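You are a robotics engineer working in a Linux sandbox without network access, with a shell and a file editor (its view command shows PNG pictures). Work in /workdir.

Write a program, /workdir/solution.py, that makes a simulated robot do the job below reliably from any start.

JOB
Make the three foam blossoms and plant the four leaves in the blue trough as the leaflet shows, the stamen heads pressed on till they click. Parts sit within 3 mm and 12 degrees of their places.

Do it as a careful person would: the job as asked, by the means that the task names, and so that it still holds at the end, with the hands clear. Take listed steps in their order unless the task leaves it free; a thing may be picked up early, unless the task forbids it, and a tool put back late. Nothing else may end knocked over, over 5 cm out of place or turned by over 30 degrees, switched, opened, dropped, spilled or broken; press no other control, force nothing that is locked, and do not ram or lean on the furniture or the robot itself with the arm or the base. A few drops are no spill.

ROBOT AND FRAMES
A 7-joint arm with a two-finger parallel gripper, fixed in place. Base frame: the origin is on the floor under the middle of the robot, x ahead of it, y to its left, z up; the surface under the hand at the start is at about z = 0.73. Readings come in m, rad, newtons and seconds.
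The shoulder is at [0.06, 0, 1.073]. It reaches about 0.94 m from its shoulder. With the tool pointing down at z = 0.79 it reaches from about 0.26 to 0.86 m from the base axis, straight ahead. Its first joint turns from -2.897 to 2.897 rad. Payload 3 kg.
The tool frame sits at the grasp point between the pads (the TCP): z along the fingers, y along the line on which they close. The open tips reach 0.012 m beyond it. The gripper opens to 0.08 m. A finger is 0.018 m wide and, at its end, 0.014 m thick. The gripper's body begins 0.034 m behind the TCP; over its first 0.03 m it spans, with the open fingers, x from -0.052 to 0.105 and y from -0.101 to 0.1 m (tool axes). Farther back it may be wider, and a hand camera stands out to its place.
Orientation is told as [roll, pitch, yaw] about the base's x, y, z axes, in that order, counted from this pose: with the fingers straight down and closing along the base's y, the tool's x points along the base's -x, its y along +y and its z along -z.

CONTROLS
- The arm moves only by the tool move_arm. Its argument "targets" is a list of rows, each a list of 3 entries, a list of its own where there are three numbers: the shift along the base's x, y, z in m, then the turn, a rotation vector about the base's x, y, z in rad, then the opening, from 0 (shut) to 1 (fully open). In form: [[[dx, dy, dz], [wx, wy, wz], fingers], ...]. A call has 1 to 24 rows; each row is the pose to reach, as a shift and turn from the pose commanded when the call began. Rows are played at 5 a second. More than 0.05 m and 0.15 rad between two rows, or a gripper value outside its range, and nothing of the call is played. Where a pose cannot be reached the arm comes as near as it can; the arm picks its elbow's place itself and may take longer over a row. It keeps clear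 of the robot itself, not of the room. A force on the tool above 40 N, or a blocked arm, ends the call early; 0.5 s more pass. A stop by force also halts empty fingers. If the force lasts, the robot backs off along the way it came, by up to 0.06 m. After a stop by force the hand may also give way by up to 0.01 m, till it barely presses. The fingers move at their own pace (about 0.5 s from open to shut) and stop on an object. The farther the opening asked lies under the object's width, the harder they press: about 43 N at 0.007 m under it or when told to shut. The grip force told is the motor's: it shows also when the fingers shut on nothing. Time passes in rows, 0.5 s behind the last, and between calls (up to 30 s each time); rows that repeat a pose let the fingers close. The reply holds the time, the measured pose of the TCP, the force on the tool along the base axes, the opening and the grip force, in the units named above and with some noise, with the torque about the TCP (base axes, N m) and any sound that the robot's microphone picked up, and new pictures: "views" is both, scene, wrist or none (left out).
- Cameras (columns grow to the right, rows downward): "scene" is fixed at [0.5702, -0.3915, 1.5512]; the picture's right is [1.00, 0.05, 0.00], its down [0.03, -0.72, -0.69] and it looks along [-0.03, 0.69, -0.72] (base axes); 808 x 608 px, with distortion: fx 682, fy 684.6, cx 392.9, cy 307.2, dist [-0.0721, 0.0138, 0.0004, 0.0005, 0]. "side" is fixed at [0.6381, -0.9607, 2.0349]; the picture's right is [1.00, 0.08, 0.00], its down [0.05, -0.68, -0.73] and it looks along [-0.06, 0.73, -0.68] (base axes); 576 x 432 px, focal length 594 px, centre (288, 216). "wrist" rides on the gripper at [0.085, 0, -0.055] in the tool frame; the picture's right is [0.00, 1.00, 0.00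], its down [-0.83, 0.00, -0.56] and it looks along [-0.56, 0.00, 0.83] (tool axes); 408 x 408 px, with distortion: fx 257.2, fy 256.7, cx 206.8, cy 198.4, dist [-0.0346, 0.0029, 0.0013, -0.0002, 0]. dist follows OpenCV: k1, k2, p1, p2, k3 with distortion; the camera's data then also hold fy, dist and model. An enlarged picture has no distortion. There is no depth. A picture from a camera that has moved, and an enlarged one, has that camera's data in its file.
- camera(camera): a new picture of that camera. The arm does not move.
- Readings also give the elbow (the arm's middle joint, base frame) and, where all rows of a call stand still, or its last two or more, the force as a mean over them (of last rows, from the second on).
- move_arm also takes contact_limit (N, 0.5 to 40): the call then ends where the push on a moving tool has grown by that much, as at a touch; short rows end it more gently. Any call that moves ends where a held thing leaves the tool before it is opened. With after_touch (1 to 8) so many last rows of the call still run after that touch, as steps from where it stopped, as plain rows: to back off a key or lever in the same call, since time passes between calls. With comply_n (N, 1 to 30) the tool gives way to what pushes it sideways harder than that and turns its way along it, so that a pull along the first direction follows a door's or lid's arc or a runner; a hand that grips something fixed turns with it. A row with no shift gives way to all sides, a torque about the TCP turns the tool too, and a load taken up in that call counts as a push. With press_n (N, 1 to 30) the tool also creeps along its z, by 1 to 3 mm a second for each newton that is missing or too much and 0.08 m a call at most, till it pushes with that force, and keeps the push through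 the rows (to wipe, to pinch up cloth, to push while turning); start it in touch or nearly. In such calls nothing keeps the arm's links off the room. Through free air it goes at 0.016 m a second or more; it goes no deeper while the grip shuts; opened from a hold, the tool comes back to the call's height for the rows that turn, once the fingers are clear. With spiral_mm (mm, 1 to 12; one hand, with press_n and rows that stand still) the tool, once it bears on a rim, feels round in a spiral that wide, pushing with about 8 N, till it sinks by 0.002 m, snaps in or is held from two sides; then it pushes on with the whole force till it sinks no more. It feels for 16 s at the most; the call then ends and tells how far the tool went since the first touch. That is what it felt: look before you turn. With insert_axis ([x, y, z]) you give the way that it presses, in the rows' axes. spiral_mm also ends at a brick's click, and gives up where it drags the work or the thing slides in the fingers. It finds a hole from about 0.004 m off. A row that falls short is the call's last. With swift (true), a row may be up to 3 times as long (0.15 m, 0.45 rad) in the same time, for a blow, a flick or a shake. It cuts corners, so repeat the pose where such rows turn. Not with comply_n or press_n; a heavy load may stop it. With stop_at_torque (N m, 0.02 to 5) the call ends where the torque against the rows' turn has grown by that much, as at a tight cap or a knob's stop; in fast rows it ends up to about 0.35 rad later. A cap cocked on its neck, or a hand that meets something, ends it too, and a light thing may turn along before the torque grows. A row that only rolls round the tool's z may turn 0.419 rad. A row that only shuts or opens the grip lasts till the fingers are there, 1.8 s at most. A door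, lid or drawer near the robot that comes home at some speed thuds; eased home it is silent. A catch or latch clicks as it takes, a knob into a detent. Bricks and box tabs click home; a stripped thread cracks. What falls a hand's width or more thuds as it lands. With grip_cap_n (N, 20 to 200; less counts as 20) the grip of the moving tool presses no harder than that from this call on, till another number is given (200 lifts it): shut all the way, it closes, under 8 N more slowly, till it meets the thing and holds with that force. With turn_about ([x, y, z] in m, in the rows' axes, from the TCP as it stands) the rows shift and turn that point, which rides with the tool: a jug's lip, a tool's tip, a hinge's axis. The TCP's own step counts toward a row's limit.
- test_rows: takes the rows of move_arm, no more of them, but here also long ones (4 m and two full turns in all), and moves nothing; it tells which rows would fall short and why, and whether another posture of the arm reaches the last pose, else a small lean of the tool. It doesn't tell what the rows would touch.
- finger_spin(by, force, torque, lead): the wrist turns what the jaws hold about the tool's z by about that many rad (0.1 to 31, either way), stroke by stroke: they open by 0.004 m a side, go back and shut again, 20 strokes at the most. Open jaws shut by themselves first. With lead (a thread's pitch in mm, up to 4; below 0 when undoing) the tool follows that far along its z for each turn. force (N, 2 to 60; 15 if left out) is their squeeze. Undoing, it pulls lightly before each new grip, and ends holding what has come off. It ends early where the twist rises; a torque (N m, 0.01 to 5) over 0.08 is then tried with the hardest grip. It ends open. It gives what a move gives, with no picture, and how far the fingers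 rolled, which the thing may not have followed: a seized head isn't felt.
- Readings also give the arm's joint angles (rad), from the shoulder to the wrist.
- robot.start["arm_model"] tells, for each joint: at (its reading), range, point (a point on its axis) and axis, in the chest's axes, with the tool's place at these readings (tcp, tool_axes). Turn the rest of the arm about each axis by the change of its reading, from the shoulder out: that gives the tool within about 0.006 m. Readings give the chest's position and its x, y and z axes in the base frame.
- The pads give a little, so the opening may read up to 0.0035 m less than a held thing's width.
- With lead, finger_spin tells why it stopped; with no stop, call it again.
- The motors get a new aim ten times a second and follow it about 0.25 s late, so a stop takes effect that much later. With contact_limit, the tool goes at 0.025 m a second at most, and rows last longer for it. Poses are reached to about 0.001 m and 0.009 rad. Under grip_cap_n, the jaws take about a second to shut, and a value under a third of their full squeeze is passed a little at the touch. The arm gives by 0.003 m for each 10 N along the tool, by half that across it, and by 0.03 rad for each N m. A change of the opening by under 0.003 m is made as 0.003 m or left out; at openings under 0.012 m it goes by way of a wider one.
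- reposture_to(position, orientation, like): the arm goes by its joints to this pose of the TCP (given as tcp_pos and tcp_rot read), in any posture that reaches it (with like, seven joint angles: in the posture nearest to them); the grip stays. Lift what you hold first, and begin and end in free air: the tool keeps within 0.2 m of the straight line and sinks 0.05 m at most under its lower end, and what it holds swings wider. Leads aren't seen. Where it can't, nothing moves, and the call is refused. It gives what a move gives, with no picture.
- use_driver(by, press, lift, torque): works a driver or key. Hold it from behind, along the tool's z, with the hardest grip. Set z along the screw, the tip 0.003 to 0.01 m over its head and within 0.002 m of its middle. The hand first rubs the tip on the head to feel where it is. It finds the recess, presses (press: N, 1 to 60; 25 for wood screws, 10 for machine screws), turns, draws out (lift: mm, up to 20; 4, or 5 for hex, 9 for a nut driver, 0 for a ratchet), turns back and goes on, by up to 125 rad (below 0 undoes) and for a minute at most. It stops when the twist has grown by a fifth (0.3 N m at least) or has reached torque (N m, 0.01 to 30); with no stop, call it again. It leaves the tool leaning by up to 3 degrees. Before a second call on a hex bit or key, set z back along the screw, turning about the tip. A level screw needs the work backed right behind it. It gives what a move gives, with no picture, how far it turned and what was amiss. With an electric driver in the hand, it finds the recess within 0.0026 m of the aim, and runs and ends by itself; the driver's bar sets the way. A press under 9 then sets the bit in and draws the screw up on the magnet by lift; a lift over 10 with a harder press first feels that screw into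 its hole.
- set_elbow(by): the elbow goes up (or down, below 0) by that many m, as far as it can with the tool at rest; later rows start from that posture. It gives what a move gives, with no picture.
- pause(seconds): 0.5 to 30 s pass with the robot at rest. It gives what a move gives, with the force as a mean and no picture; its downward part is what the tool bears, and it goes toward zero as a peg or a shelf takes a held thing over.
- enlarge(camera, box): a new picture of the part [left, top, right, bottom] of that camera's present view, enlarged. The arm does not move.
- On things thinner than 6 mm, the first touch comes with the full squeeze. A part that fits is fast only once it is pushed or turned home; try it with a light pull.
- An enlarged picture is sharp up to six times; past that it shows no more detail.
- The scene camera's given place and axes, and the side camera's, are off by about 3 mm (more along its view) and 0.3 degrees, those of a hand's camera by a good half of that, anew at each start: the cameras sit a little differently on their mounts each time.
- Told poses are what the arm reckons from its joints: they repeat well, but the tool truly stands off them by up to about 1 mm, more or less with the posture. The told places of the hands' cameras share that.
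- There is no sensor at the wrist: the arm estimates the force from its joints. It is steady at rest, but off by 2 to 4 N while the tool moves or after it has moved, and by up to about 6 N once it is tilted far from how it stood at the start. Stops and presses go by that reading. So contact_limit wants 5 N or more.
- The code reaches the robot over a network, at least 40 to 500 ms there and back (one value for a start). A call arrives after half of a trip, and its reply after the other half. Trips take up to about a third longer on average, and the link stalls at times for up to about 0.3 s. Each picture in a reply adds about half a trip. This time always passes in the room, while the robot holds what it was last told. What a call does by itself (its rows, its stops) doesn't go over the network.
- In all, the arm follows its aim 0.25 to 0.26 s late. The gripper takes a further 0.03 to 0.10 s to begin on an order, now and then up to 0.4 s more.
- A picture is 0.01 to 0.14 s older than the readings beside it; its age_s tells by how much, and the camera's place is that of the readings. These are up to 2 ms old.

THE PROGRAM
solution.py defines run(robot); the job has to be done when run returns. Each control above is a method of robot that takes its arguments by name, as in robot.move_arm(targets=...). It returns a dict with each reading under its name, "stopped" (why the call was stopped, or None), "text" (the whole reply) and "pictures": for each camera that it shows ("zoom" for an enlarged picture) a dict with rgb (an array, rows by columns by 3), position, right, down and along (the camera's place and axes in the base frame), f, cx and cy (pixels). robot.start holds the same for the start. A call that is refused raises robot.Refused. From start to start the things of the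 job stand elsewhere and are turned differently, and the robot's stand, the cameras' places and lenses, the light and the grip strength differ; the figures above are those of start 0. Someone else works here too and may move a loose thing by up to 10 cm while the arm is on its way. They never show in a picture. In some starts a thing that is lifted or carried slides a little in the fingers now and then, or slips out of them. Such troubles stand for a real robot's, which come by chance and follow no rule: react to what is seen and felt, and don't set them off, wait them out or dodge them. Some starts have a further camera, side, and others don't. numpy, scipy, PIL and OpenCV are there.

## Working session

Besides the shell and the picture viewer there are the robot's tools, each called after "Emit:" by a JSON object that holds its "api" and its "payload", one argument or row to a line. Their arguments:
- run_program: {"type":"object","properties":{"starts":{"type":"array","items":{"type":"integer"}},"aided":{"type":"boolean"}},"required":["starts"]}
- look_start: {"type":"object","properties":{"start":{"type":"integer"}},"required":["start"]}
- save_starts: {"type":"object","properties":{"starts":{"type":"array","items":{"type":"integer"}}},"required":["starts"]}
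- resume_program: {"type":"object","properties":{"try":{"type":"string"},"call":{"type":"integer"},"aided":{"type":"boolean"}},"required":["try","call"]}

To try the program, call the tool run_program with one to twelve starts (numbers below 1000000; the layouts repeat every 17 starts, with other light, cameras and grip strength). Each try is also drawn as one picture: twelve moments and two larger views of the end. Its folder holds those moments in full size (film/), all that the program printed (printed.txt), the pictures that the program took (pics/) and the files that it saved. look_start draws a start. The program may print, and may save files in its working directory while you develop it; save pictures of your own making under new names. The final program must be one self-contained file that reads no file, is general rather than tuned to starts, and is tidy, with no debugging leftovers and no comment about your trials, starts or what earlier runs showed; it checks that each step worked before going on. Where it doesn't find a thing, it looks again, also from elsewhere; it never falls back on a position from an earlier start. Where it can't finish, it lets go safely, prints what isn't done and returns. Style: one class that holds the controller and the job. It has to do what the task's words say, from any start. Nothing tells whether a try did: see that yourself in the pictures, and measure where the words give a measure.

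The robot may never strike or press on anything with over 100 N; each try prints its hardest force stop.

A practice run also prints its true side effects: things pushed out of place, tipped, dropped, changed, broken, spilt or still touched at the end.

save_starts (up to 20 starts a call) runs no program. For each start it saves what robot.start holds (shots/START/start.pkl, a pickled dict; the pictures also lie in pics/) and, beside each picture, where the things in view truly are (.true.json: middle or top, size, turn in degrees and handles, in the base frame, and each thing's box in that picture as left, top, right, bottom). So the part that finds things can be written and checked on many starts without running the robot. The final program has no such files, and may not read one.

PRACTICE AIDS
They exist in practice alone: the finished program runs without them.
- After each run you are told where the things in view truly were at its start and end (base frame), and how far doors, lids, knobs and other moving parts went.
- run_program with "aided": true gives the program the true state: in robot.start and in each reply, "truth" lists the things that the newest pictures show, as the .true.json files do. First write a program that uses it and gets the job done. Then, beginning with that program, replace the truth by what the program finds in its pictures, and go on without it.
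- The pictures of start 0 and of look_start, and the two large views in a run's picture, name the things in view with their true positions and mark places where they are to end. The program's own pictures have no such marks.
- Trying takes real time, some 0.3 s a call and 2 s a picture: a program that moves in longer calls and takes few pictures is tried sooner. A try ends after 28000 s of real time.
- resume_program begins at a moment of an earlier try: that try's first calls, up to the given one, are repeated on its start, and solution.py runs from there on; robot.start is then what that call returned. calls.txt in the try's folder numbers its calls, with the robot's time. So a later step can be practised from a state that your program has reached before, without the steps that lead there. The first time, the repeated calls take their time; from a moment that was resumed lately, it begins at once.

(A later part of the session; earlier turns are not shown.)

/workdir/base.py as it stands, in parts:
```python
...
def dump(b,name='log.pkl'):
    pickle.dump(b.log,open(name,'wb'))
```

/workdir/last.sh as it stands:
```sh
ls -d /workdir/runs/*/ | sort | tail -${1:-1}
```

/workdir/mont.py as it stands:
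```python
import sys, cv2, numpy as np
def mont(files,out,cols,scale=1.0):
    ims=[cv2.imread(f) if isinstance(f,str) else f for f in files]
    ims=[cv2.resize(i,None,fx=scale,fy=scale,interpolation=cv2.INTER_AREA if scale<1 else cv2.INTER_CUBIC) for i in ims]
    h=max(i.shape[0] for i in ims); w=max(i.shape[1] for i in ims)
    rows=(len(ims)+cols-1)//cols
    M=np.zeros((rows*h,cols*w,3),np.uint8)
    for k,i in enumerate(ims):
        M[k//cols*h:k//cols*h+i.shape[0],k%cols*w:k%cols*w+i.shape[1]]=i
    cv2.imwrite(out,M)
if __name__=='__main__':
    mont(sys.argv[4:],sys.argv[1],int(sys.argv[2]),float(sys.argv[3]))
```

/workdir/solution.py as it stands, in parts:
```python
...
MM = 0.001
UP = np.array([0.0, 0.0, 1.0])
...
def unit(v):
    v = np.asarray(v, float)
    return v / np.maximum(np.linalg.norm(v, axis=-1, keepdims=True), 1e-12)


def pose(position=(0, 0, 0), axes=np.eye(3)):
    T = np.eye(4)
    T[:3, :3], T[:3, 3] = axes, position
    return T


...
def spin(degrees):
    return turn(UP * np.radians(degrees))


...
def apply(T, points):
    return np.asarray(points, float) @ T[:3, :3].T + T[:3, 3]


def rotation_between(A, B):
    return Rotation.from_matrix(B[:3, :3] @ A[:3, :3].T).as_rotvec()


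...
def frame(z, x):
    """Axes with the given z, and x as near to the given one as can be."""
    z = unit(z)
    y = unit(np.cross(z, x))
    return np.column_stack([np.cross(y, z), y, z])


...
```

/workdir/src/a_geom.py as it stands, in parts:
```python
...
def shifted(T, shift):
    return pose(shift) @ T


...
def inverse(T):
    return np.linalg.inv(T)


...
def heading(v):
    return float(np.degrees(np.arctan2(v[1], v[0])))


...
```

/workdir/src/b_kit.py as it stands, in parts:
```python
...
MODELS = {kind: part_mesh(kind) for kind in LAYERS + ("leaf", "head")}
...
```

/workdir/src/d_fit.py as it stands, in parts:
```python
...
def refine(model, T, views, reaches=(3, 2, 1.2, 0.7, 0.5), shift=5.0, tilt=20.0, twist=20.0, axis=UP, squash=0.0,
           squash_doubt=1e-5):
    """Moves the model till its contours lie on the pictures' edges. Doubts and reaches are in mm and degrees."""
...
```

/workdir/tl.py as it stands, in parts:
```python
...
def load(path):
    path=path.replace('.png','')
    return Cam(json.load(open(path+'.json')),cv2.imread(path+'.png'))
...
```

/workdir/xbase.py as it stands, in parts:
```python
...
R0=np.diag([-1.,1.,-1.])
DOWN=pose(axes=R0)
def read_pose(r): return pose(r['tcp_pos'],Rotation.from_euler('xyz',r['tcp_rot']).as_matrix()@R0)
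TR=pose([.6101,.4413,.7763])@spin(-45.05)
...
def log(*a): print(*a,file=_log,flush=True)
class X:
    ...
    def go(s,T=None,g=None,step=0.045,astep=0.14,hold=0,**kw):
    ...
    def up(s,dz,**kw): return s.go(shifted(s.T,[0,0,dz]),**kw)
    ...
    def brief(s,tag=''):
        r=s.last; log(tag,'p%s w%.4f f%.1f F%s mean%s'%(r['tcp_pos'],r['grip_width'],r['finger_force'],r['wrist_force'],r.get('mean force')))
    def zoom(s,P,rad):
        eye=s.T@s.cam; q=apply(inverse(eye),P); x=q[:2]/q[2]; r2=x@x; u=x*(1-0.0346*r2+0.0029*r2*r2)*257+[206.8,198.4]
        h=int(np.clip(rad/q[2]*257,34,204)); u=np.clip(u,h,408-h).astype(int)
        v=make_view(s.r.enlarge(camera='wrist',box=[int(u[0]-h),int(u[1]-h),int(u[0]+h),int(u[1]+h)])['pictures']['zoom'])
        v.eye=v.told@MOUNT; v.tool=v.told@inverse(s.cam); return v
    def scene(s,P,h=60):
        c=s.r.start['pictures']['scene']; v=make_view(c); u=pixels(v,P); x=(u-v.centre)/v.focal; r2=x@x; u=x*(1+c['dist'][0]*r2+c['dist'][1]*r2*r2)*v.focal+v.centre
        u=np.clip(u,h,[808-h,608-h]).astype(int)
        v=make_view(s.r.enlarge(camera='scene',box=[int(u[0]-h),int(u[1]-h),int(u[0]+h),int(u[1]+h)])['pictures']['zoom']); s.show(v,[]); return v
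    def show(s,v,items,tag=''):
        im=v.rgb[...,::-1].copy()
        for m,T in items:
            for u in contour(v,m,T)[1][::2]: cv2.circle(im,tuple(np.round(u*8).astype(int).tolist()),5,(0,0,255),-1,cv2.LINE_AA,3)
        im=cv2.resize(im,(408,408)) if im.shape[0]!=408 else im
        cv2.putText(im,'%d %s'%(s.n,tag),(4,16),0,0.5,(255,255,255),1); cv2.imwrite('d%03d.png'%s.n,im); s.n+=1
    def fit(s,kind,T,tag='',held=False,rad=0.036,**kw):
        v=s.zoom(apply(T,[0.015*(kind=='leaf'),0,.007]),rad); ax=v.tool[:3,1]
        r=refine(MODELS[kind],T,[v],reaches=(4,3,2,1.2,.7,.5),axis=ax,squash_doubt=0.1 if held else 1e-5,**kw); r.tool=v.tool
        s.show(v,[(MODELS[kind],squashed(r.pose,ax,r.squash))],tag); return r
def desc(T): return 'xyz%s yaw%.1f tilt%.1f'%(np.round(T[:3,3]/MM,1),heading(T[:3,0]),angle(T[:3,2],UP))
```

View /workdir/v/a.png

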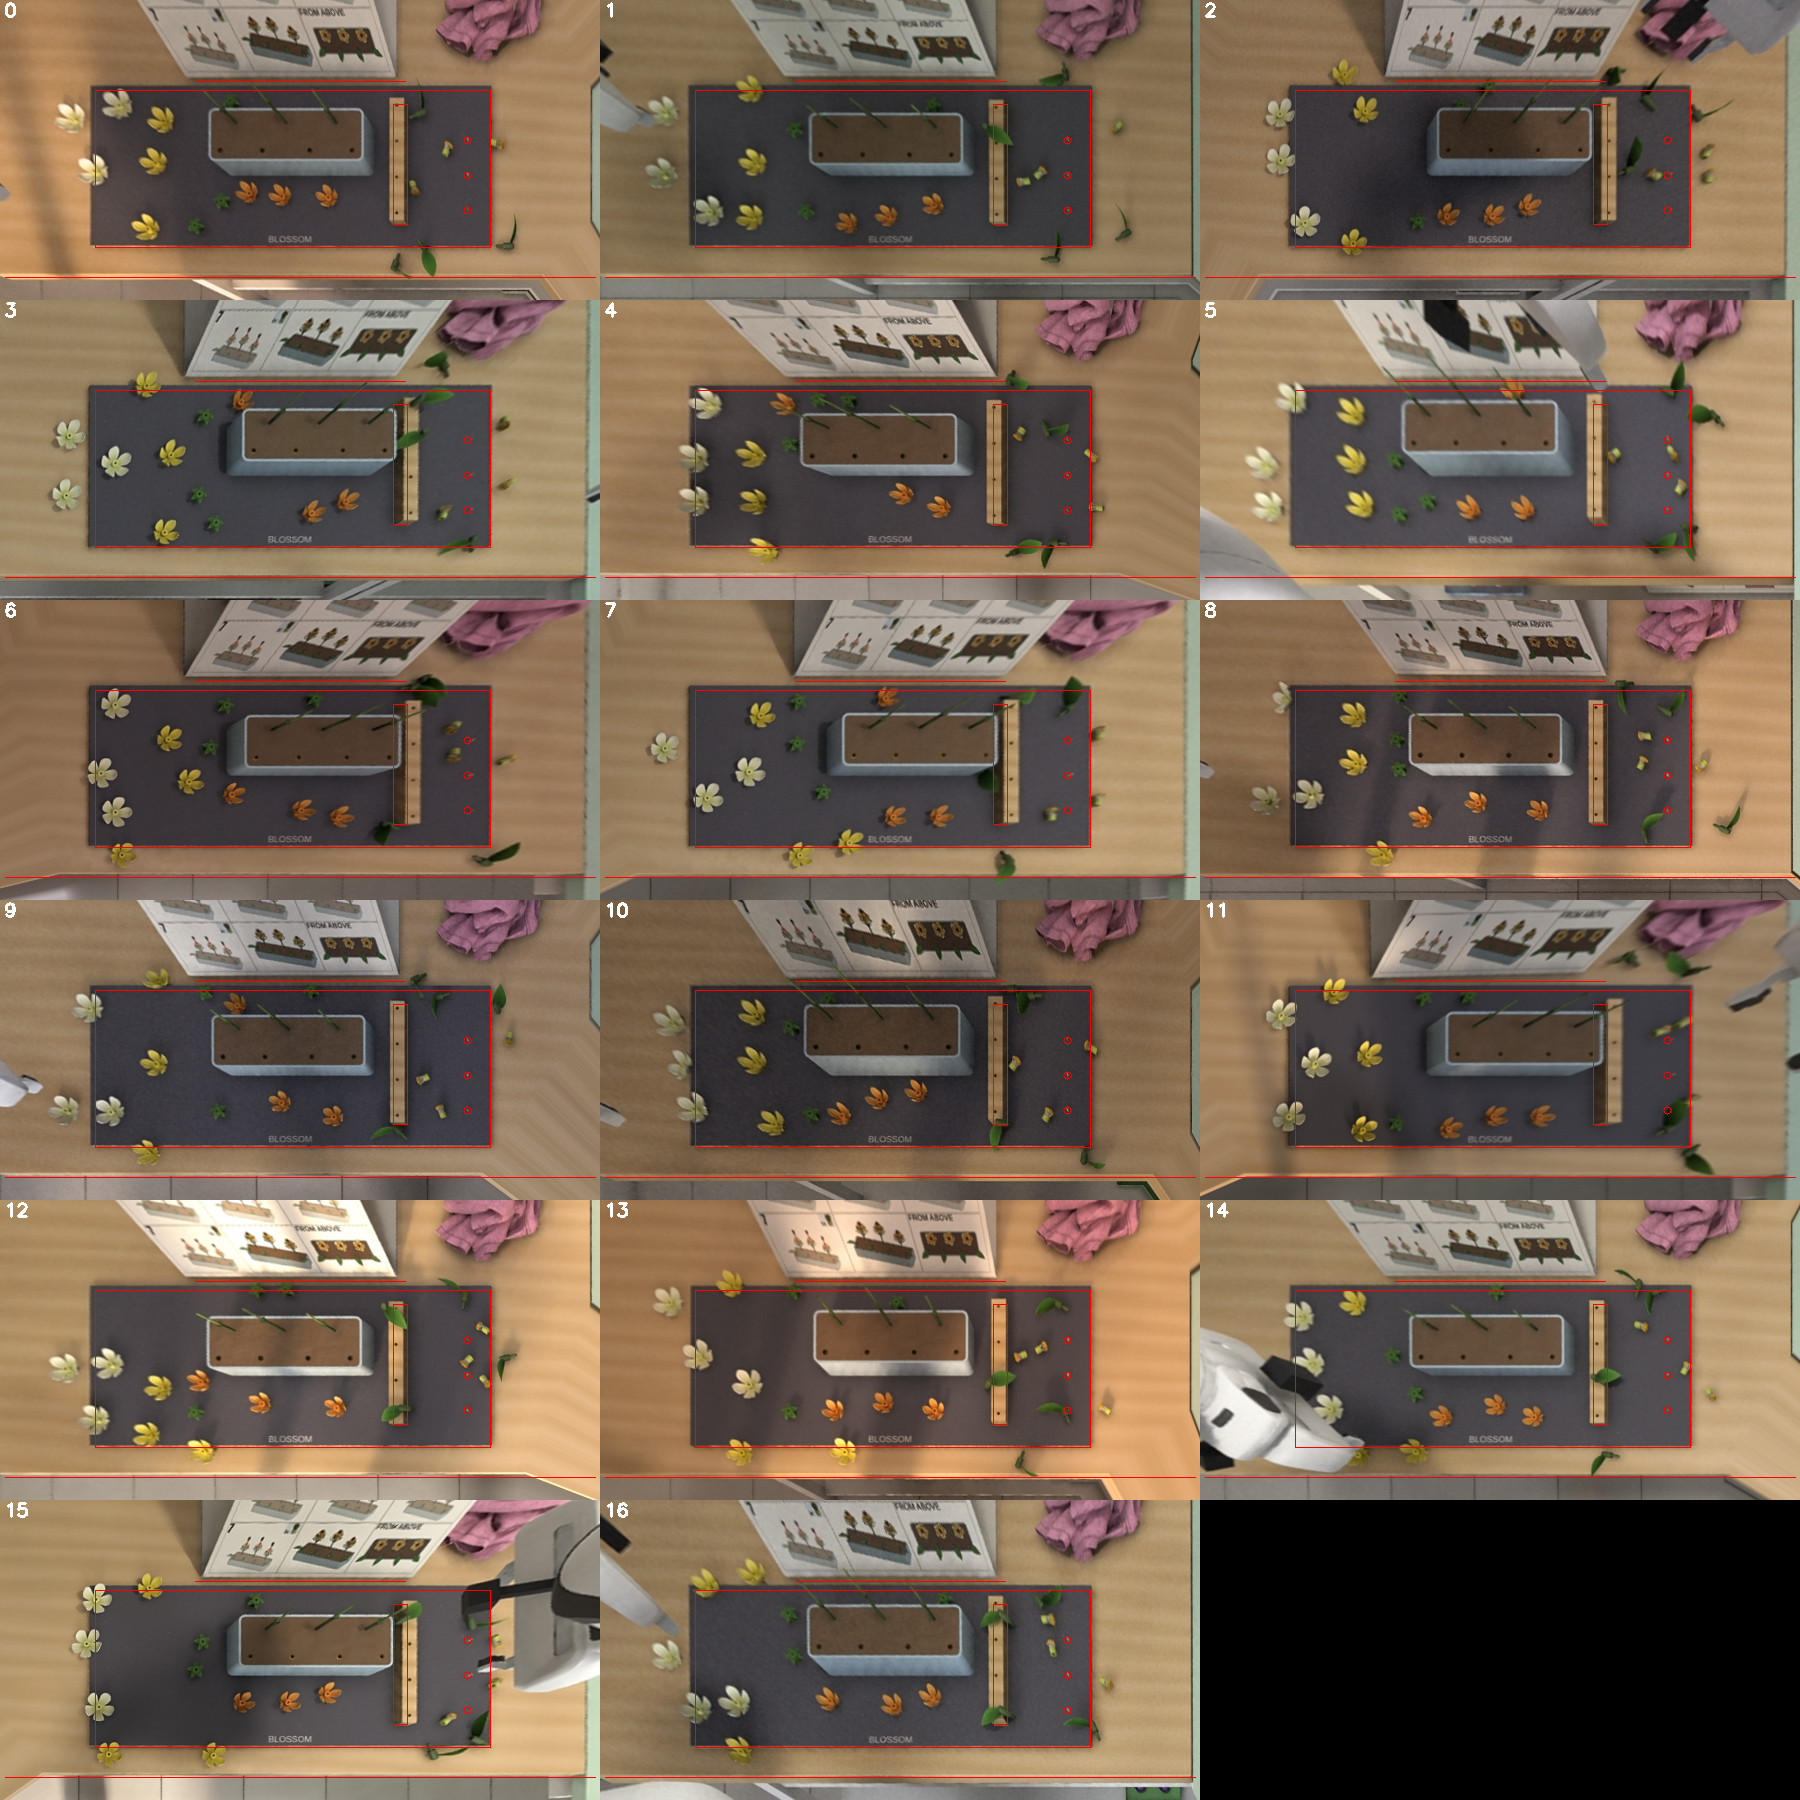

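```bash
cd /workdir
python3 -c "
import pickle
for i in (0,5):
  s=pickle.load(open(f'shots/{i}/start.pkl','rb')); print(s['arm_model'])
"; cat runs/012_start0/log.txt | head -30; ls runs/012_start0 runs/012_start0/film
```

```text
{'at': [1.05121, -0.20001, 0.00768, 2.35829, 0.00122, 0.98402, 1.05715], 'range': [[-2.86234, 2.86234], [-1.72788, 1.72788], [-2.86234, 2.86234], [0.10472, 3.03687], [-2.86234, 2.86234], [-0.57596, 3.12414], [-3.64774, 2.07694]], 'point': [[0.06, 0.0, 0.0], [0.06, 0.0, 0.0], [0.0288, -0.0545, 0.3097], [0.0684, 0.016, 0.3261], [0.2476, 0.3344, 0.1819], [0.2476, 0.3344, 0.1819], [0.2907, 0.411, 0.0749]], 'axis': [[0.0, 0.0, 1.0], [-0.8681, 0.4965, 0.0], [-0.0987, -0.1725, 0.98], [-0.8718, 0.4899, -0.0015], [0.4085, 0.7252, -0.5542], [-0.8715, 0.4905, -0.0005], [0.0002, -0.0007, -1.0]], 'slides': [False, False, False, False, False, False, False], 'tcp': [0.2908, 0.4109, -0.0251], 'tool_axes': [[-1.0, -0.001, -0.0002], [-0.001, 1.0, -0.0007], [0.0002, -0.0007, -1.0]]}
{'at': [-0.01379, -0.1768, -0.10524, 2.25095, -0.02129, 1.06535, -0.10856], 'range': [[-2.86234, 2.86234], [-1.72788, 1.72788], [-2.86234, 2.86234], [0.10472, 3.03687], [-2.86234, 2.86234], [-0.57596, 3.12414], [-3.64774, 2.07694]], 'point': [[0.06, 0.0, 0.0], [0.06, 0.0, 0.0], [0.0045, 0.0008, 0.3111], [0.0851, -0.009, 0.3255], [0.4588, -0.051, 0.2122], [0.4588, -0.051, 0.2122], [0.5464, -0.0604, 0.1053]], 'axis': [[0.0, 0.0, 1.0], [0.0138, 0.9999, 0.0], [-0.1758, 0.0024, 0.9844], [0.1172, 0.9929, 0.0185], [0.8705, -0.0937, -0.4832], [0.107, 0.9943, -0.0001], [0.0012, -0.0002, -1.0]], 'slides': [False, False, False, False, False, False, False], 'tcp': [0.5465, -0.0605, 0.0053], 'tool_axes': [[-1.0, -0.0014, -0.0012], [-0.0014, 1.0, -0.0002], [0.0012, -0.0002, -1.0]]}
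time_s: 5.5
tcp_pos: [0.56, 0.1505, 0.9808]
tcp_rot: [0.002, 0.811, 1.588]
wrist_force: [0.6, -0.2, 3.2]
wrist_torque: [0.32, -0.19, -0.23]
grip_width: 0.0296
finger_force: 0.1
joint angles: [0.339, 0.269, 0.201, 2.009, -0.74, 1.422, -0.714]
elbow: [0.207, 0.0689, 1.3561]
chest position: [0.0, 0.0001, 1.073]
chest axes: [[1.0, 0.0, 0.0], [0.0, 1.0, 0.0], [0.0, 0.0, 1.0]]
time_s: 10.3
tcp_pos: [0.5606, 0.1497, 0.9803]
tcp_rot: [-0.81, 0.002, 0.023]
wrist_force: [0.8, -1.4, 3.2]
wrist_torque: [0.52, -0.09, -0.27]
grip_width: 0.0296
finger_force: 0.1
joint angles: [1.442, 0.44, -0.998, 2.049, -0.389, 1.227, 0.602]
elbow: [0.1511, 0.165, 1.3401]
chest position: [-0.0001, 0.0001, 1.073]
chest axes: [[1.0, 0.0, 0.0001], [0.0, 1.0, 0.0], [-0.0001, 0.0, 1.0]]
time_s: 13.7
tcp_pos: [0.56, 0.1504, 0.9807]
tcp_rot: [0.007, -0.811, -1.559]
wrist_force: [1.2, -1.7, 3.0]
wrist_torque: [0.33, -0.19, -0.28]
grip_width: 0.0296
finger_force: 0.1
joint angles: [1.777, 1.251, -1.524, 2.04, 0.473, 1.262, 1.538]
runs/012_start0:
calls.txt
d000.png
d001.png
d002.png
d003.png
d004.png
d005.png
d006.png
d007.png
film
film.png
log.txt
out.pkl
pics
printed.txt
solution.py

runs/012_start0/film:
00_0s.png
01_0s.png
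02_6s.png
03_6s.png
04_11s.png
05_11s.png
06_22s.png
07_22s.png
08_27s.png
09_27s.png
10_30s.png
11_30s.png
```

```bash
cd /workdir; cat > src/f_arm.py <<'E'


# ---------------------------------------------------------------- the arm's joints

def make_arm(start):
    model = start["arm_model"]
    chest = pose(start["chest position"], np.transpose(start["chest axes"]))
    return Record(at=np.array(model["at"]), limits=np.transpose(model["range"]), points=apply(chest, model["point"]),
                  axes=unit(model["axis"] @ chest[:3, :3].T),
                  tool=chest @ pose(model["tcp"], np.transpose(model["tool_axes"])))


def forward(arm, postures):
    """For each posture: the tool's pose, and a point and the axis of each joint."""
    chain = np.tile(np.eye(4), (len(postures), 1, 1))
    points, axes = np.zeros((2, len(postures), 7, 3))
    for k, angles in enumerate((postures - arm.at).T[:, :, None, None]):
        points[:, k] = chain[:, :3, :3] @ arm.points[k] + chain[:, :3, 3]
        axes[:, k] = chain[:, :3, :3] @ arm.axes[k]
        generator = np.zeros((4, 4))
        generator[:3] = np.column_stack([np.cross(np.eye(3), arm.axes[k]), np.cross(arm.points[k], arm.axes[k])])
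        chain = chain @ (np.eye(4) + np.sin(angles) * generator + (1 - np.cos(angles)) * (generator @ generator))
    return chain @ arm.tool, points, axes


def solve(arm, goals, postures, rounds=30, ease=0.15):
    """Postures near the given ones that reach the goals, eased off the joints' ends, and whether they do."""
    low, high = arm.limits + [[0.05], [-0.05]]
    for k in range(rounds + 1):
        tools, points, axes = forward(arm, postures)
        turns = Rotation.from_matrix(goals[..., :3, :3] @ tools[:, :3, :3].transpose(0, 2, 1)).as_rotvec()
        miss = np.hstack([goals[..., :3, 3] - tools[:, :3, 3], 0.3 * turns])
        if k == rounds:
            return postures, np.linalg.norm(miss, axis=1) < 1.5 * MM
        jacobian = np.concatenate([np.cross(axes, tools[:, None, :3, 3] - points), 0.3 * axes], 2).transpose(0, 2, 1)
        free = np.where((postures <= low) | (postures >= high), 0.1, 1.0)[:, None]
        weighted = (jacobian * free).transpose(0, 2, 1)
        pseudo = weighted @ np.linalg.inv(jacobian @ weighted + 1e-4 * np.eye(6))
        drift = ease * (k < rounds - 4) * (np.clip(postures, low + 0.7, high - 0.7) - postures)
        step = drift + (pseudo @ (miss - (jacobian @ drift[..., None])[..., 0])[..., None])[..., 0]
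        postures = np.clip(postures + step / np.maximum(1, np.abs(step).max(1, keepdims=True) / 0.35), low, high)
E
cat > t1.py <<'E'
def rpy(T): return list(Rotation.from_matrix(T[:3,:3]@R0.T).as_euler('xyz'))
def run(robot):
    x=X(robot); arm=make_arm(robot.start)
    def chk(tag):
        q=np.array(x.last['joint angles']); T=forward(arm,q[None])[0][0]; M=read_pose(x.last)
        log(tag,'t',x.last['time_s'],q,'fk err',np.round((T[:3,3]-M[:3,3])/MM,1),np.round(rotation_between(T,M),3))
    G=TR@pose([0.125,-0.03,0.15])@pose(axes=frame([0,np.cos(.45),-np.sin(.45)],UP))
    for az in (0,45,90,-45):
        G=TR@pose([0.125,-0.03,0.15])@spin(az)@pose(axes=frame([0,np.cos(.45),-np.sin(.45)],UP))
        seeds=np.array([[0.3+a,0.4,-a,2.0,b,1.5,c] for a in (-.8,0,.8) for b in (-2,0,2) for c in (-2.8,-.8,1.2)])
        q,ok=solve(arm,G,seeds,60); mg=np.minimum(q-arm.limits[0],arm.limits[1]-q).min(1)
        log('az',az); log(np.column_stack([q,mg,forward(arm,q)[1][:,4,2]])[ok])
        d=G[:3,3]-x.T[:3,3]; w=rotation_between(x.T,G)
        r=robot.test_rows(targets=[[list(d*k/4),list(w*k/4),1.0] for k in range(1,5)]); log({k:v for k,v in r.items()})
        if ok.any():
            b=np.argmax(np.where(ok,mg,-1)); log('want',q[b])
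            x.last=robot.reposture_to(position=list(G[:3,3]),orientation=rpy(G),like=list(q[b])); x.T=G; chk('rep'); log(x.last['text'][300:])
            x.up(-0.03); chk('down'); x.up(0.03); chk('up'); x.go(hold=10); chk('hold'); x.scene(G[:3,3],250)
E
cat > b.sh <<'E'
cat src/[a-f]_*.py xbase.py ${1:-t1.py} > solution.py
E
sh b.sh
```

```text
(no output)
```

Emit:
{"api": "run_program", "payload": {
  "starts": [0]
}}

```text
start 0: the program ran to its end; ended at 39 s after 24 calls; force stops 0; side effects: none; picture: runs/013_start0/film.png
truly, at the start (base frame, m): calyx middle [0.358, 0.471, 0.742], turned -120.0 degrees; large petal layer middle [0.419, 0.75, 0.742], turned -120.0 degrees; medium petal layer middle [0.287, 0.539, 0.743], turned 120.0 degrees; small petal layer middle [0.478, 0.445, 0.744], turned -141.0 degrees; calyx middle [0.43, 0.472, 0.742], turned 124.0 degrees; large petal layer middle [0.295, 0.694, 0.742], turned 26.0 degrees; medium petal layer middle [0.392, 0.619, 0.743], turned -11.0 degrees; small petal layer middle [0.52, 0.397, 0.744], turned 140.0 degrees; calyx middle [0.583, 0.597, 0.742], turned 15.0 degrees; large petal layer middle [0.332, 0.806, 0.736], turned -136.0 degrees; medium petal layer middle [0.459, 0.667, 0.743], turned -138.0 degrees; small petal layer middle [0.585, 0.33, 0.744], turned 55.0 degrees; leaf pick middle [0.596, 0.127, 0.744], turned -65.0 degrees; leaf pick middle [0.783, 0.033, 0.745], turned 45.0 degrees; leaf pick middle [0.636, 0.105, 0.749], turned -119.0 degrees; leaf pick middle [0.838, 0.341, 0.751], turned 64.0 degrees
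truly, at the end (base frame, m): calyx middle [0.358, 0.471, 0.742], turned -120.0 degrees; large petal layer middle [0.419, 0.75, 0.742], turned -120.0 degrees; medium petal layer middle [0.287, 0.539, 0.743], turned 120.0 degrees; small petal layer middle [0.478, 0.445, 0.744], turned -141.0 degrees; calyx middle [0.43, 0.472, 0.742], turned 124.0 degrees; large petal layer middle [0.295, 0.694, 0.742], turned 26.0 degrees; medium petal layer middle [0.392, 0.619, 0.743], turned -11.0 degrees; small petal layer middle [0.52, 0.397, 0.744], turned 140.0 degrees; calyx middle [0.583, 0.597, 0.742], turned 15.0 degrees; large petal layer middle [0.332, 0.806, 0.736], turned -136.0 degrees; medium petal layer middle [0.459, 0.667, 0.743], turned -138.0 degrees; small petal layer middle [0.585, 0.33, 0.744], turned 55.0 degrees; leaf pick middle [0.596, 0.127, 0.744], turned -65.0 degrees; leaf pick middle [0.783, 0.033, 0.745], turned 45.0 degrees; leaf pick middle [0.636, 0.105, 0.749], turned -119.0 degrees; leaf pick middle [0.838, 0.341, 0.751], turned 64.0 degrees
```

```bash
cd /workdir; d=$(sh last.sh); cat $d/log.txt | cut -c1-600; python3 mont.py v/a.png 4 1 $d/d*.png
```

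```text
az 0
[[-0.7086  1.3411  1.2509  1.8337 -2.6065  0.2678 -1.8456  0.2558  0.995 ]
 [-0.7082  1.3401  1.2504  1.8334 -2.6072  0.2673 -1.8439  0.2551  0.9951]
 [-0.7061  1.3349  1.2479  1.8321 -2.6112  0.2646 -1.8347  0.2511  0.9958]
 [ 0.172   0.5234  0.3364  1.8744  2.5143  0.3591  0.3031  0.3481  1.092 ]
 [ 0.1343  0.5315  0.3772  1.87    2.5221  0.3481  0.2764  0.3402  1.0926]
 [ 0.2516  0.5097  0.2505  1.8831  2.5004  0.3816  0.3551  0.3619  1.0906]
 [-0.7075  1.3383  1.2495  1.833  -2.6086  0.2663 -1.8406  0.2537  0.9953]
 [-0.708   1.3396  1.2502  1.8333 -2.6076  0.267  -1.843   0.2547  0.9952]
 [-0.7073  1.3378  1.2493  1.8328 -2.609   0.2661 -1.8397  0.2533  0.9954]
 [ 0.4176  0.4934  0.0719  1.8994  2.4798  0.4265  0.4501  0.3825  1.0877]
 [ 0.4368  0.4925  0.0513  1.9012  2.478   0.4316  0.4603  0.3844  1.0873]
 [ 0.6319  0.494  -0.1584  1.9184  2.4644  0.4835  0.5584  0.398   1.0835]
 [-0.7076  1.3385  1.2496  1.833  -2.6084  0.2665 -1.841   0.2539  0.9953]
 [-0.7074  1.3381  1.2494  1.8329 -2.6088  0.2662 -1.8403  0.2536  0.9954]
 [-0.7068  1.3366  1.2487  1.8325 -2.6099  0.2655 -1.8377  0.2525  0.9956]
 [ 0.9294  0.5372 -0.4799  1.9444  2.458   0.5701  0.7053  0.4044  1.0766]
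 [ 0.9459  0.5414 -0.4979  1.9459  2.4581  0.5755  0.7139  0.4042  1.0762]
 [ 1.1623  0.6206 -0.7363  1.9678  2.4669  0.6559  0.8384  0.3954  1.0693]]
{'stopped': None, 'text': 'every row is in reach', 'every row is in reach': '', 'pictures': {}}
want [ 0.9294  0.5372 -0.4799  1.9444  2.458   0.5701  0.7053]
rep t 4.5 [ 0.874  0.524 -0.421  1.941  2.457  0.553  0.674] fk err [ 0.1 -0.6 -0.2] [0.    0.    0.001]
01, 1.073]
chest axes: [[1.0, 0.0, 0.0], [0.0, 1.0, 0.0], [0.0, 0.0, 1.0]]
down t 5.7 [ 0.864  0.585 -0.414  1.93   2.508  0.597  0.634] fk err [-0.1  0.4  0. ] [ 0.001 -0.001  0.001]
up t 6.7 [ 0.888  0.529 -0.435  1.941  2.456  0.557  0.681] fk err [-0.1 -0.3 -0.6] [0.001 0.    0.001]
hold t 9.7 [ 0.887  0.529 -0.435  1.941  2.457  0.559  0.681] fk err [ 0.1 -0.7 -0.5] [-0.001  0.     0.002]
az 45
[[-0.6033  1.0654  1.1321  1.8519  0.4251  0.4906  1.314   0.6625  1.0364]
 [-0.1842  0.6961  0.5908  1.7813  1.1388  0.798   0.9454  1.0318  1.0627]
 [-0.4805  0.898   0.9719  1.8207  0.7604  0.5897  1.1163  0.8299  1.0511]
 [-0.1707  0.6906  0.5738  1.7803  1.1501  0.8061  0.9415  1.0373  1.063 ]
 [-0.0842  0.6609  0.4665  1.7747  1.2164  0.8555  0.9207  1.067   1.0643]
 [ 0.3725  0.6108 -0.0882  1.7608  1.4787  1.0857  0.8713  1.1171  1.0673]
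 [ 0.0844  0.624   0.2604  1.7672  1.3244  0.9441  0.8936  1.1039  1.066 ]
 [ 0.3532  0.6099 -0.0648  1.761   1.4689  1.0762  0.8721  1.118   1.0673]
 [ 0.438   0.6158 -0.1678  1.7602  1.5122  1.1183  0.8691  1.1121  1.0675]
 [ 0.8593  0.7389 -0.6974  1.764   1.7561  1.3662  0.8824  0.989   1.0667]
 [ 0.6265  0.6484 -0.3993  1.7599  1.6115  1.2179  0.8683  1.0795  1.0675]
 [ 0.8814  0.7516 -0.7269  1.7647  1.7723  1.3829  0.8851  0.9763  1.0665]
 [ 0.9812  0.8225 -0.8646  1.7695  1.855   1.4665  0.9021  0.9054  1.0654]]
{'stopped': None, 'text': 'every row is in reach', 'every row is in reach': '', 'pictures': {}}
want [ 0.3532  0.6099 -0.0648  1.761   1.4689  1.0762  0.8721]
rep t 13.1 [ 0.332  0.609 -0.037  1.761  1.463  1.066  0.871] fk err [-0.4  1.2  0.8] [-0.002  0.001  0.   ]
1, 1.073]
chest axes: [[1.0, -0.0001, 0.0], [0.0001, 1.0, 0.0], [0.0, 0.0, 1.0]]
down t 14.2 [ 0.325  0.667 -0.03   1.744  1.478  1.058  0.829] fk err [-0.4  0.  -0.2] [ 0.002 -0.    -0.002]
up t 15.2 [ 0.326  0.607 -0.031  1.763  1.456  1.061  0.876] fk err [0.2 0.1 0.8] [-0.001  0.001  0.001]
hold t 18.3 [ 0.325  0.609 -0.03   1.761  1.456  1.063  0.874] fk err [0.3 0.4 0.5] [ 0.     0.001 -0.001]
az 90
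[[-0.0947  1.1892  0.689   0.9458  0.3598  1.6553  1.1091  0.5387  1.0516]
 [-0.127   1.2146  0.7633  0.9493  0.2933  1.644   1.1349  0.5133  1.0498]
 [ 0.0491  1.1169  0.3835  0.9274  0.6167  1.7182  1.0181  0.611   1.0579]
 [-0.0479  1.1592  0.5859  0.9401  0.4492  1.674   1.0757  0.5687  1.054 ]
 [ 0.0657  1.1119  0.3497  0.9251  0.6439  1.7264  1.0095  0.616   1.0585]
 [ 0.0795  1.1081  0.3216  0.9233  0.6663  1.7334  1.0025  0.6197  1.059 ]
 [ 0.2791  1.0945 -0.0847  0.8966  0.9836  1.8477  0.9207  0.6334  1.0643]
 [ 0.0577  1.1142  0.3659  0.9262  0.6308  1.7225  1.0136  0.6137  1.0582]
 [ 0.2606  1.0927 -0.0464  0.899   0.9538  1.8359  0.927   0.6352  1.0639]
 [ 0.1419  1.096   0.1955  0.9148  0.7657  1.7663  0.9734  0.6319  1.0609]
 [ 0.2802  1.0946 -0.0872  0.8965  0.9855  1.8484  0.9203  0.6333  1.0643]
 [ 0.3055  1.0981 -0.1403  0.8933  1.027   1.865   0.9121  0.6298  1.0648]
 [ 0.3698  1.1126 -0.2788  0.8857  1.1362  1.9097  0.8934  0.6152  1.066 ]
 [ 0.4246  1.132  -0.4024  0.8799  1.2359  1.9515  0.88    0.5959  1.0668]
 [ 0.3511  1.1076 -0.2379  0.8878  1.1038  1.8963  0.8985  0.6203  1.0657]
 [ 0.4647  1.1508 -0.4973  0.8763  1.3143  1.9847  0.8719  0.577   1.0673]
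 [ 0.4962  1.1688 -0.5751  0.8739  1.38    2.0126  0.8668  0.5591  1.0676]]
{'stopped': None, 'text': 'every row is in reach', 'every row is in reach': '', 'pictures': {}}
want [ 0.2606  1.0927 -0.0464  0.899   0.9538  1.8359  0.927 ]
rep t 21.5 [ 0.271  1.094 -0.068  0.897  0.972  1.843  0.927] fk err [0.5 0.3 0.7] [ 0.001  0.002 -0.001]
001, 1.073]
chest axes: [[1.0, 0.0, 0.0], [0.0, 1.0, 0.0], [0.0, 0.0, 1.0]]
down t 22.7 [ 0.271  1.145 -0.063  0.876  0.965  1.822  0.901] fk err [-0.3  1.2  0.5] [-0.     0.    -0.002]
up t 23.7 [ 0.267  1.089 -0.059  0.906  0.963  1.838  0.923] fk err [-0.1  0.1  0.3] [-0.001  0.    -0.001]
hold t 26.7 [ 0.267  1.091 -0.058  0.904  0.963  1.838  0.923] fk err [-0.3  0.4 -0.4] [-0.     0.    -0.001]
az -45
[[-0.1991  0.6692  0.8345  1.9845 -2.2722  0.8907 -0.9216  0.5902  1.0643]
 [-0.1562  0.643   0.7842  1.98   -2.2583  0.8656 -0.9005  0.6041  1.0656]
 [ 0.0441  0.5578  0.5546  1.9623 -2.2083  0.7671 -0.8197  0.6541  1.0705]
 [ 0.4275  0.4945  0.1265  1.9353 -2.1462  0.621  -0.7025  0.7162  1.0769]
 [ 0.0652  0.5515  0.5309  1.9606 -2.204   0.758  -0.8124  0.6583  1.0709]
 [ 1.4617  1.0078 -0.9001  2.0423  0.6436 -0.3888 -2.6964  0.1871  0.9449]
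 [ 1.5636  1.2174 -1.1025  1.6436  2.635  -0.0834  1.7586  0.2273  1.0015]
 [ 0.3037  0.5046  0.2641  1.9436 -2.1634  0.6652 -0.7379  0.6989  1.075 ]
 [ 0.3614  0.4988  0.1999  1.9397 -2.1552  0.6444 -0.7213  0.7072  1.0759]
 [ 0.5869  0.4939 -0.0508  1.9244 -2.1262  0.5649 -0.657   0.7362  1.0791]
 [ 1.0658  0.5874 -0.597   1.8823 -2.0766  0.3662 -0.4845  0.7857  1.0865]
 [ 0.6152  0.4952 -0.0823  1.9225 -2.1228  0.5548 -0.6487  0.7395  1.0795]
 [ 1.5636  1.2174 -1.1025  1.6436  2.635  -0.0834  1.7586  0.2273  1.0015]
 [ 1.4625  1.0084 -0.9015  2.0428  0.641  -0.3884 -2.6931  0.1875  0.9451]
 [ 1.5636  1.2174 -1.1025  1.6436  2.635  -0.0834  1.7586  0.2274  1.0015]
 [ 0.9563  0.5497 -0.4686  1.8945 -2.0861  0.4199 -0.5338  0.7762  1.0846]
 [ 1.0004  0.5633 -0.5199  1.8899 -2.0821  0.3992 -0.5151  0.7803  1.0853]
 [ 1.2952  0.7273 -0.8835  1.8413 -2.0749  0.2135 -0.3202  0.7874  1.0916]
 [ 1.5752  1.1488 -1.1689  2.1058 -0.0322 -0.3513 -1.925   0.2246  0.989 ]
 [ 1.3432  0.775  -0.9491  1.8264 -2.0857  0.1688 -0.2605  0.7448  1.0929]
 [ 1.5636  1.2174 -1.1025  1.6436  2.635  -0.0834  1.7586  0.2274  1.0015]
 [ 1.7653  1.6114 -1.3213  1.8501  2.0721  0.2418 -3.5669  0.0808  0.9442]
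 [ 1.5635  1.2174 -1.1025  1.6435  2.6353 -0.0835  1.7582  0.2271  1.0016]
 [ 1.5636  1.2174 -1.1025  1.6436  2.6349 -0.0834  1.7586  0.2274  1.0015]]
{'stopped': None, 'text': 'every row is in reach', 'every row is in reach': '', 'pictures': {}}
want [ 1.2952  0.7273 -0.8835  1.8413 -2.0749  0.2135 -0.3202]
rep t 32.7 [ 1.255  0.693 -0.827  1.852 -2.086  0.251 -0.344] fk err [-0.4  0.4 -0.5] [-0.    -0.002  0.   ]
001, 1.073]
chest axes: [[1.0, 0.0, 0.0], [0.0, 1.0, 0.0], [0.0, 0.0, 1.0]]
down t 33.9 [ 1.22   0.742 -0.777  1.834 -2.121  0.283 -0.281] fk err [-0.2  0.5 -0.2] [-0.     0.001 -0.   ]
up t 35.0 [ 1.244  0.686 -0.817  1.854 -2.077  0.255 -0.363] fk err [-0.2 -0.6 -0.4] [ 0.002 -0.     0.   ]
hold t 38.1 [ 1.244  0.686 -0.815  1.854 -2.077  0.257 -0.361] fk err [-0.4  0.1 -0.6] [-0.  0.  0.]
```

```bash
cd /workdir
python3 - <<'E'
from dev import *
for f in ('shapes.pkl','shapes2.pkl'):
    d=pickle.load(open(f,'rb'))
    print(f,type(d),d.keys() if isinstance(d,dict) else len(d))
    for k,v in d.items():
        print(k,type(v),[type(a) for a in v] if isinstance(v,(list,tuple)) else '')
E
cat fit6.py | head -40; cat runs/009_start0/solution.py | tail -25
```

```text
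shapes.pkl <class 'dict'> dict_keys(['small', 'medium', 'large', 'calyx', 'leaf', 'head'])
small <class 'tuple'> [<class 'dict'>, <class 'numpy.ndarray'>]
medium <class 'tuple'> [<class 'dict'>, <class 'numpy.ndarray'>]
large <class 'tuple'> [<class 'dict'>, <class 'numpy.ndarray'>]
calyx <class 'tuple'> [<class 'dict'>, <class 'numpy.ndarray'>]
leaf <class 'tuple'> [<class 'dict'>, <class 'numpy.ndarray'>]
head <class 'tuple'> [<class 'dict'>, <class 'numpy.ndarray'>]
shapes2.pkl <class 'dict'> dict_keys(['small', 'medium', 'large', 'calyx', 'leaf', 'head'])
small <class 'tuple'> [<class 'dict'>, <class 'numpy.ndarray'>]
medium <class 'tuple'> [<class 'dict'>, <class 'numpy.ndarray'>]
large <class 'tuple'> [<class 'dict'>, <class 'numpy.ndarray'>]
calyx <class 'tuple'> [<class 'dict'>, <class 'numpy.ndarray'>]
leaf <class 'tuple'> [<class 'dict'>, <class 'numpy.ndarray'>]
head <class 'tuple'> [<class 'dict'>, <class 'numpy.ndarray'>]
from fit4 import *
out=pickle.load(open('shapes2.pkl','rb'))
for k,upd,fx in(('large',dict(cup1=1.0,th=0.95,a0=-3,a1=10,a2=62,z0=1.2,r0=4.2,L=29.8,w7=.6),['cup1','th']),('calyx',dict(th=0.6,cup1=1.5,z0=9.7,a1=-22,a2=0),['th'])):
    p,T=out[k]; p.update(upd); gs=[dict(T=T,views=VV[k])]
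    p,_,vs,M=shapefit(layer,p,gs,mount=m,reaches=(10,8,6,5,4,3,3),fixed=['ch','w0','cup']+fx,posedof=[0,1,5],viewshift=0.1,verbose=False,prior=1)
    out[k]=(p,gs[0]['T']); pr(p); print((M.vertices.max(0)-M.vertices.min(0))/MM)
for k in('calyx','large','medium','small','leaf'):
    p=out[k][0]
    t=np.linspace(0,1,41); a=np.radians(p['a0']+p['a1']*t+p['a2']*t*t); tm=(a[1:]+a[:-1])/2
    r=p['r0']+np.r_[0,np.cumsum(np.cos(tm))]*p['L']/40; z=p['z0']+np.r_[0,np.cumsum(np.sin(tm))]*p['L']/40
    r,z=[np.interp(TS,t,x) for x in(r,z)]
    print(k,round(p['cup1']/10,2),[(round(float(a),1),round(float(b),1),round(float(p['w%d'%i]),1)) for i,(a,b) in enumerate(zip(r,z))])
v=make_view(pickle.load(open('runs/008_start0/log.pkl','rb'))[34]['pictures']['zoom'])
L=pickle.load(open('runs/008_start0/log.pkl','rb'))
mont([L[i]['pictures']['zoom']['rgb'][a:a+80,b:b+80,::-1].copy() for i,a,b in((34,230,170),(35,220,150),(64,230,180),(70,230,170),(82,140,235))],'v/a.png',5,3.5)
    cam=np.array(P)-along*dist
    return cam-R@np.array([0.085,0,-0.055]),R

def tru(b,P,name=None):
    r=b.r.camera(camera='scene'); r2=b.r.camera(camera='wrist')
    T=[t for t in r['truth']+r2['truth'] if name is None or t['name'].startswith(name)]
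    return min(T,key=lambda t:np.linalg.norm(np.array(t['centre'])-P))
def brief(r): return 'p%s w%.4f f%.1f F%s %s'%(r['tcp_pos'],r['grip_width'],r['finger_force'],r['wrist_force'],r['stopped'])
def dump(b,name='log.pkl'):
    pickle.dump(b.log,open(name,'wb'))
def run(robot):
    b=B(robot)
    def shots(name,P,h,vs):
        b.go([b.p[0],b.p[1],0.95])
        for yaw,tilt,dist,off in vs:
            p,R=view_pose(P,yaw,dist,tilt,off); b.go([p[0],p[1],max(p[2],b.p[2])],R); b.go(p,R,hold=1)
            r=b.zoom_at(P,int(max(34,h/dist*257*1.1))); r['tag']=name
    V=lambda y:((y,0.4,0.17,0.1),(y,-0.25,0.15,0.1),(y+1.3,0,0.15,0.15),(y-1.3,0,0.15,0.15),(y+0.5,0.2,0.16,0.1),(y-0.6,-0.2,0.15,0.1))
    shots('large',(0.295,0.694,0.742),.033,V(1.1))
    shots('medium',(0.287,0.539,0.743),.029,V(1.1))
    shots('calyx',(0.358,0.471,0.742),.02,V(0.9))
    shots('small',(0.585,0.33,0.744),.024,V(0.9)[:2]+V(0.9)[4:])
    shots('head',(0.822,0.218,0.742),.02,V(0.3)[1:]+((1.0,0,0.15,0.1),))
    shots('leaf',(0.783,0.033,0.745),.04,V(0)[1:])
    dump(b)
```

```bash
cd /workdir; python3 - <<'E'
from dev import *
d=pickle.load(open('shapes2.pkl','rb'))
for k in ('leaf','head'):
    T=d[k][1]; print(k,np.round(T[:3,3],4).tolist(),np.round(Rotation.from_matrix(T[:3,:3]).as_rotvec(),4).tolist()); print(T)
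E
cat >> xbase.py <<'E'
def rpy(T): return list(Rotation.from_matrix(T[:3,:3]@R0.T).as_euler('xyz'))
def rep(x,G):
    arm=make_arm(x.r.start); q0=np.array(x.last['joint angles'])
    seeds=np.array([q0]+[[heading(G[:3,3])/57+a,0.4,-a,2.0,b,1.5,c] for a in (-.8,0,.8) for b in (-2,0,2) for c in (-2.8,-.8,1.2)])
    q,ok=solve(arm,G,seeds,60); mg=np.minimum(q-arm.limits[0],arm.limits[1]-q).min(1); wz=forward(arm,q)[1][:,4,2]
    b=np.argmax(np.where(ok,np.minimum(mg,.5)-0.05*np.abs(q-q0).sum(1)+wz,-100)); log('rep',ok.sum(),q[b],wz[b])
    x.last=x.r.reposture_to(position=list(G[:3,3]),orientation=rpy(G),like=list(q[b])); x.T=G
E
```

```text
leaf [0.7624, 0.0206, 0.7361] [1.6062, 0.3462, 0.8915]
[[ 0.6613 -0.2499  0.7073  0.7624]
 [ 0.6618 -0.2497 -0.7069  0.0206]
 [ 0.3533  0.9355  0.0002  0.7361]
 [ 0.      0.      0.      1.    ]]
head [0.8053, 0.2267, 0.7421] [-1.8742, -0.2757, -2.095]
[[-0.0915  0.3576  0.9294  0.8053]
 [-0.1049 -0.9316  0.3481  0.2267]
 [ 0.9903 -0.0657  0.1227  0.7421]
 [ 0.      0.      0.      1.    ]]
```

```bash
cd /workdir; cat > t1.py <<'E'
def look2(x,kind,T,yaws):
    vs=[]
    for yaw in yaws:
        P=apply(T,[0.015*(kind=='leaf'),0,.01]); G=pose(P+[0,0,0.08])@spin(yaw)@DOWN
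        rep(x,shifted(G,[0,0,0.08])); x.go(G,hold=1); vs.append(x.zoom(P,0.045 if kind=='leaf' else 0.025))
    r=refine(MODELS[kind],T,vs,reaches=(4,3,2,1.2,.7,.5))
    for v in vs: x.show(v,[(MODELS[kind],r.pose)],kind)
    log(kind,desc(r.pose),r.fit); return r.pose
def run(robot):
    x=X(robot)
    L=pose([0.7624, 0.0206, 0.7361],Rotation.from_rotvec([1.6062, 0.3462, 0.8915]).as_matrix())
    L=look2(x,'leaf',L,(0,-70))
    zl=L[:3,2]; al=np.radians(24); z=-np.cos(al)*UP-np.sin(al)*zl; xx=np.cos(al)*zl-np.sin(al)*UP
    A=L[:3,3]+zl*7.0*MM-5*MM*UP; G=pose(A-8.75*MM*xx-12*MM*z,frame(z,xx))
    x.up(0.05); x.go(g=0.02); rep(x,shifted(G,[0,0,0.1])); x.go(G@pose([0,0,-0.04])); x.go(G@pose([0,0,-0.015])); x.go(G,contact_limit=8,hold=1); x.brief('at')
    r=x.fit('leaf',L,'at'); log(desc(r.pose),r.fit); x.scene(L[:3,3],40)
    x.go(g=0.0,hold=6,grip_cap_n=20); x.brief('shut'); x.scene(L[:3,3],40)
    H=inverse(G)@L
    x.up(0.12); r=x.fit('leaf',x.T@H,'held'); H2=inverse(r.tool)@r.pose; log('held',r.fit,np.round((H2[:3,3]-H[:3,3])/MM,1),np.degrees(rotation_between(H,H2))); H=H2
    D=TR@pose([.125,-.03,0]); G=D@inverse(H); D=D@spin(heading(TR[:3,0])+135-heading(G[:3,2])); G=D@inverse(H)
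    rep(x,shifted(G,[0,0,0.16])); x.go(shifted(G,[0,0,0.024]),hold=1)
    r=x.fit('leaf',x.T@H,'hover'); H2=inverse(r.tool)@r.pose; log('held',r.fit,np.round((H2[:3,3]-H[:3,3])/MM,1),np.degrees(rotation_between(H,H2))); H=H2; G=D@inverse(H)
    x.go(shifted(G,[0,0,0.02]),hold=1); x.scene(D[:3,3],40)
    x.go(shifted(G,[0,0,0.005]),contact_limit=6,hold=1); x.brief('in'); log('height',(x.T@H)[2,3]-D[2,3]); x.scene(D[:3,3],40)
    x.go(g=0.022,hold=5); x.scene(D[:3,3],40); x.go(x.T@pose([0,0,-0.04])); x.scene(D[:3,3],40); x.up(0.12)
    L=look2(x,'leaf',D,(0,70)); log('rel',desc(inverse(D)@L)); pickle.dump(L,open('L.pkl','wb'))
    G=L@pose([-5.7*MM,0,15*MM])@DOWN
    if G[:3,0]@G[:3,3]>0: G=G@spin(180)
    x.go(g=0.03); x.up(.05); rep(x,shifted(G,[0,0,0.12])); x.go(shifted(G,[0,0,0.025])); x.go(G,contact_limit=8,hold=1); x.brief('top'); x.scene(D[:3,3],40)
    x.go(g=0.0,hold=6); x.brief('shut'); H=inverse(G)@L; x.fit('leaf',L,'regrasp')
    x.up(0.025,step=0.005); x.brief('pulled'); x.up(0.04);  r=x.fit('leaf',x.T@H,'held'); H2=inverse(r.tool)@r.pose; log('held',r.fit,np.round((H2[:3,3]-H[:3,3])/MM,1),np.degrees(rotation_between(H,H2))); H=H2
    D=TR@pose([.045,-.03,0])@spin(-75); G=D@inverse(H); x.up(.08); rep(x,shifted(G,[0,0,.15])); x.go(shifted(G,[0,0,.02]),hold=1); x.scene(D[:3,3],40)
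    x.go(shifted(G,[0,0,-.003]),contact_limit=15,hold=1); x.brief('in'); log('height',(x.T@H)[2,3]-D[2,3]); x.go(g=0.03,hold=4); x.up(.08)
    L=look2(x,'leaf',D,(0,70)); log('rel',desc(inverse(D)@L))
    T=pose([0.8053, 0.2267, 0.7421],Rotation.from_rotvec([-1.8742, -0.2757, -2.095]).as_matrix())
    x.go(g=0.08);x.up(.05); T=look2(x,'head',T,(20,-50))
E
sh b.sh
```

```text
(no output)
```

Emit:
{"api": "run_program", "payload": {
  "starts": [0]
}}

```text
start 0: the program ran to its end; ended at 105 s after 68 calls; force stops 0; side effects: none; picture: runs/014_start0/film.png
truly, at the start (base frame, m): calyx middle [0.358, 0.471, 0.742], turned -120.0 degrees; large petal layer middle [0.419, 0.75, 0.742], turned -120.0 degrees; medium petal layer middle [0.287, 0.539, 0.743], turned 120.0 degrees; small petal layer middle [0.478, 0.445, 0.744], turned -141.0 degrees; calyx middle [0.43, 0.472, 0.742], turned 124.0 degrees; large petal layer middle [0.295, 0.694, 0.742], turned 26.0 degrees; medium petal layer middle [0.392, 0.619, 0.743], turned -11.0 degrees; small petal layer middle [0.52, 0.397, 0.744], turned 140.0 degrees; calyx middle [0.583, 0.597, 0.742], turned 15.0 degrees; large petal layer middle [0.332, 0.806, 0.736], turned -136.0 degrees; medium petal layer middle [0.459, 0.667, 0.743], turned -138.0 degrees; small petal layer middle [0.585, 0.33, 0.744], turned 55.0 degrees; leaf pick middle [0.596, 0.127, 0.744], turned -65.0 degrees; leaf pick middle [0.783, 0.033, 0.745], turned 45.0 degrees; leaf pick middle [0.636, 0.105, 0.749], turned -119.0 degrees; leaf pick middle [0.838, 0.341, 0.751], turned 64.0 degrees
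truly, at the end (base frame, m): calyx middle [0.358, 0.471, 0.742], turned -120.0 degrees; large petal layer middle [0.419, 0.75, 0.742], turned -120.0 degrees; medium petal layer middle [0.287, 0.539, 0.743], turned 120.0 degrees; small petal layer middle [0.478, 0.445, 0.744], turned -141.0 degrees; calyx middle [0.43, 0.472, 0.742], turned 124.0 degrees; large petal layer middle [0.295, 0.694, 0.742], turned 26.0 degrees; medium petal layer middle [0.392, 0.619, 0.743], turned -11.0 degrees; small petal layer middle [0.52, 0.397, 0.744], turned 140.0 degrees; calyx middle [0.583, 0.597, 0.742], turned 15.0 degrees; large petal layer middle [0.332, 0.806, 0.736], turned -136.0 degrees; medium petal layer middle [0.459, 0.667, 0.743], turned -138.0 degrees; small petal layer middle [0.584, 0.331, 0.744], turned 54.0 degrees; leaf pick middle [0.596, 0.127, 0.744], turned -65.0 degrees; leaf pick middle [0.611, 0.304, 0.755], turned -93.0 degrees; leaf pick middle [0.636, 0.105, 0.749], turned -119.0 degrees; leaf pick middle [0.838, 0.341, 0.751], turned 64.0 degrees
```

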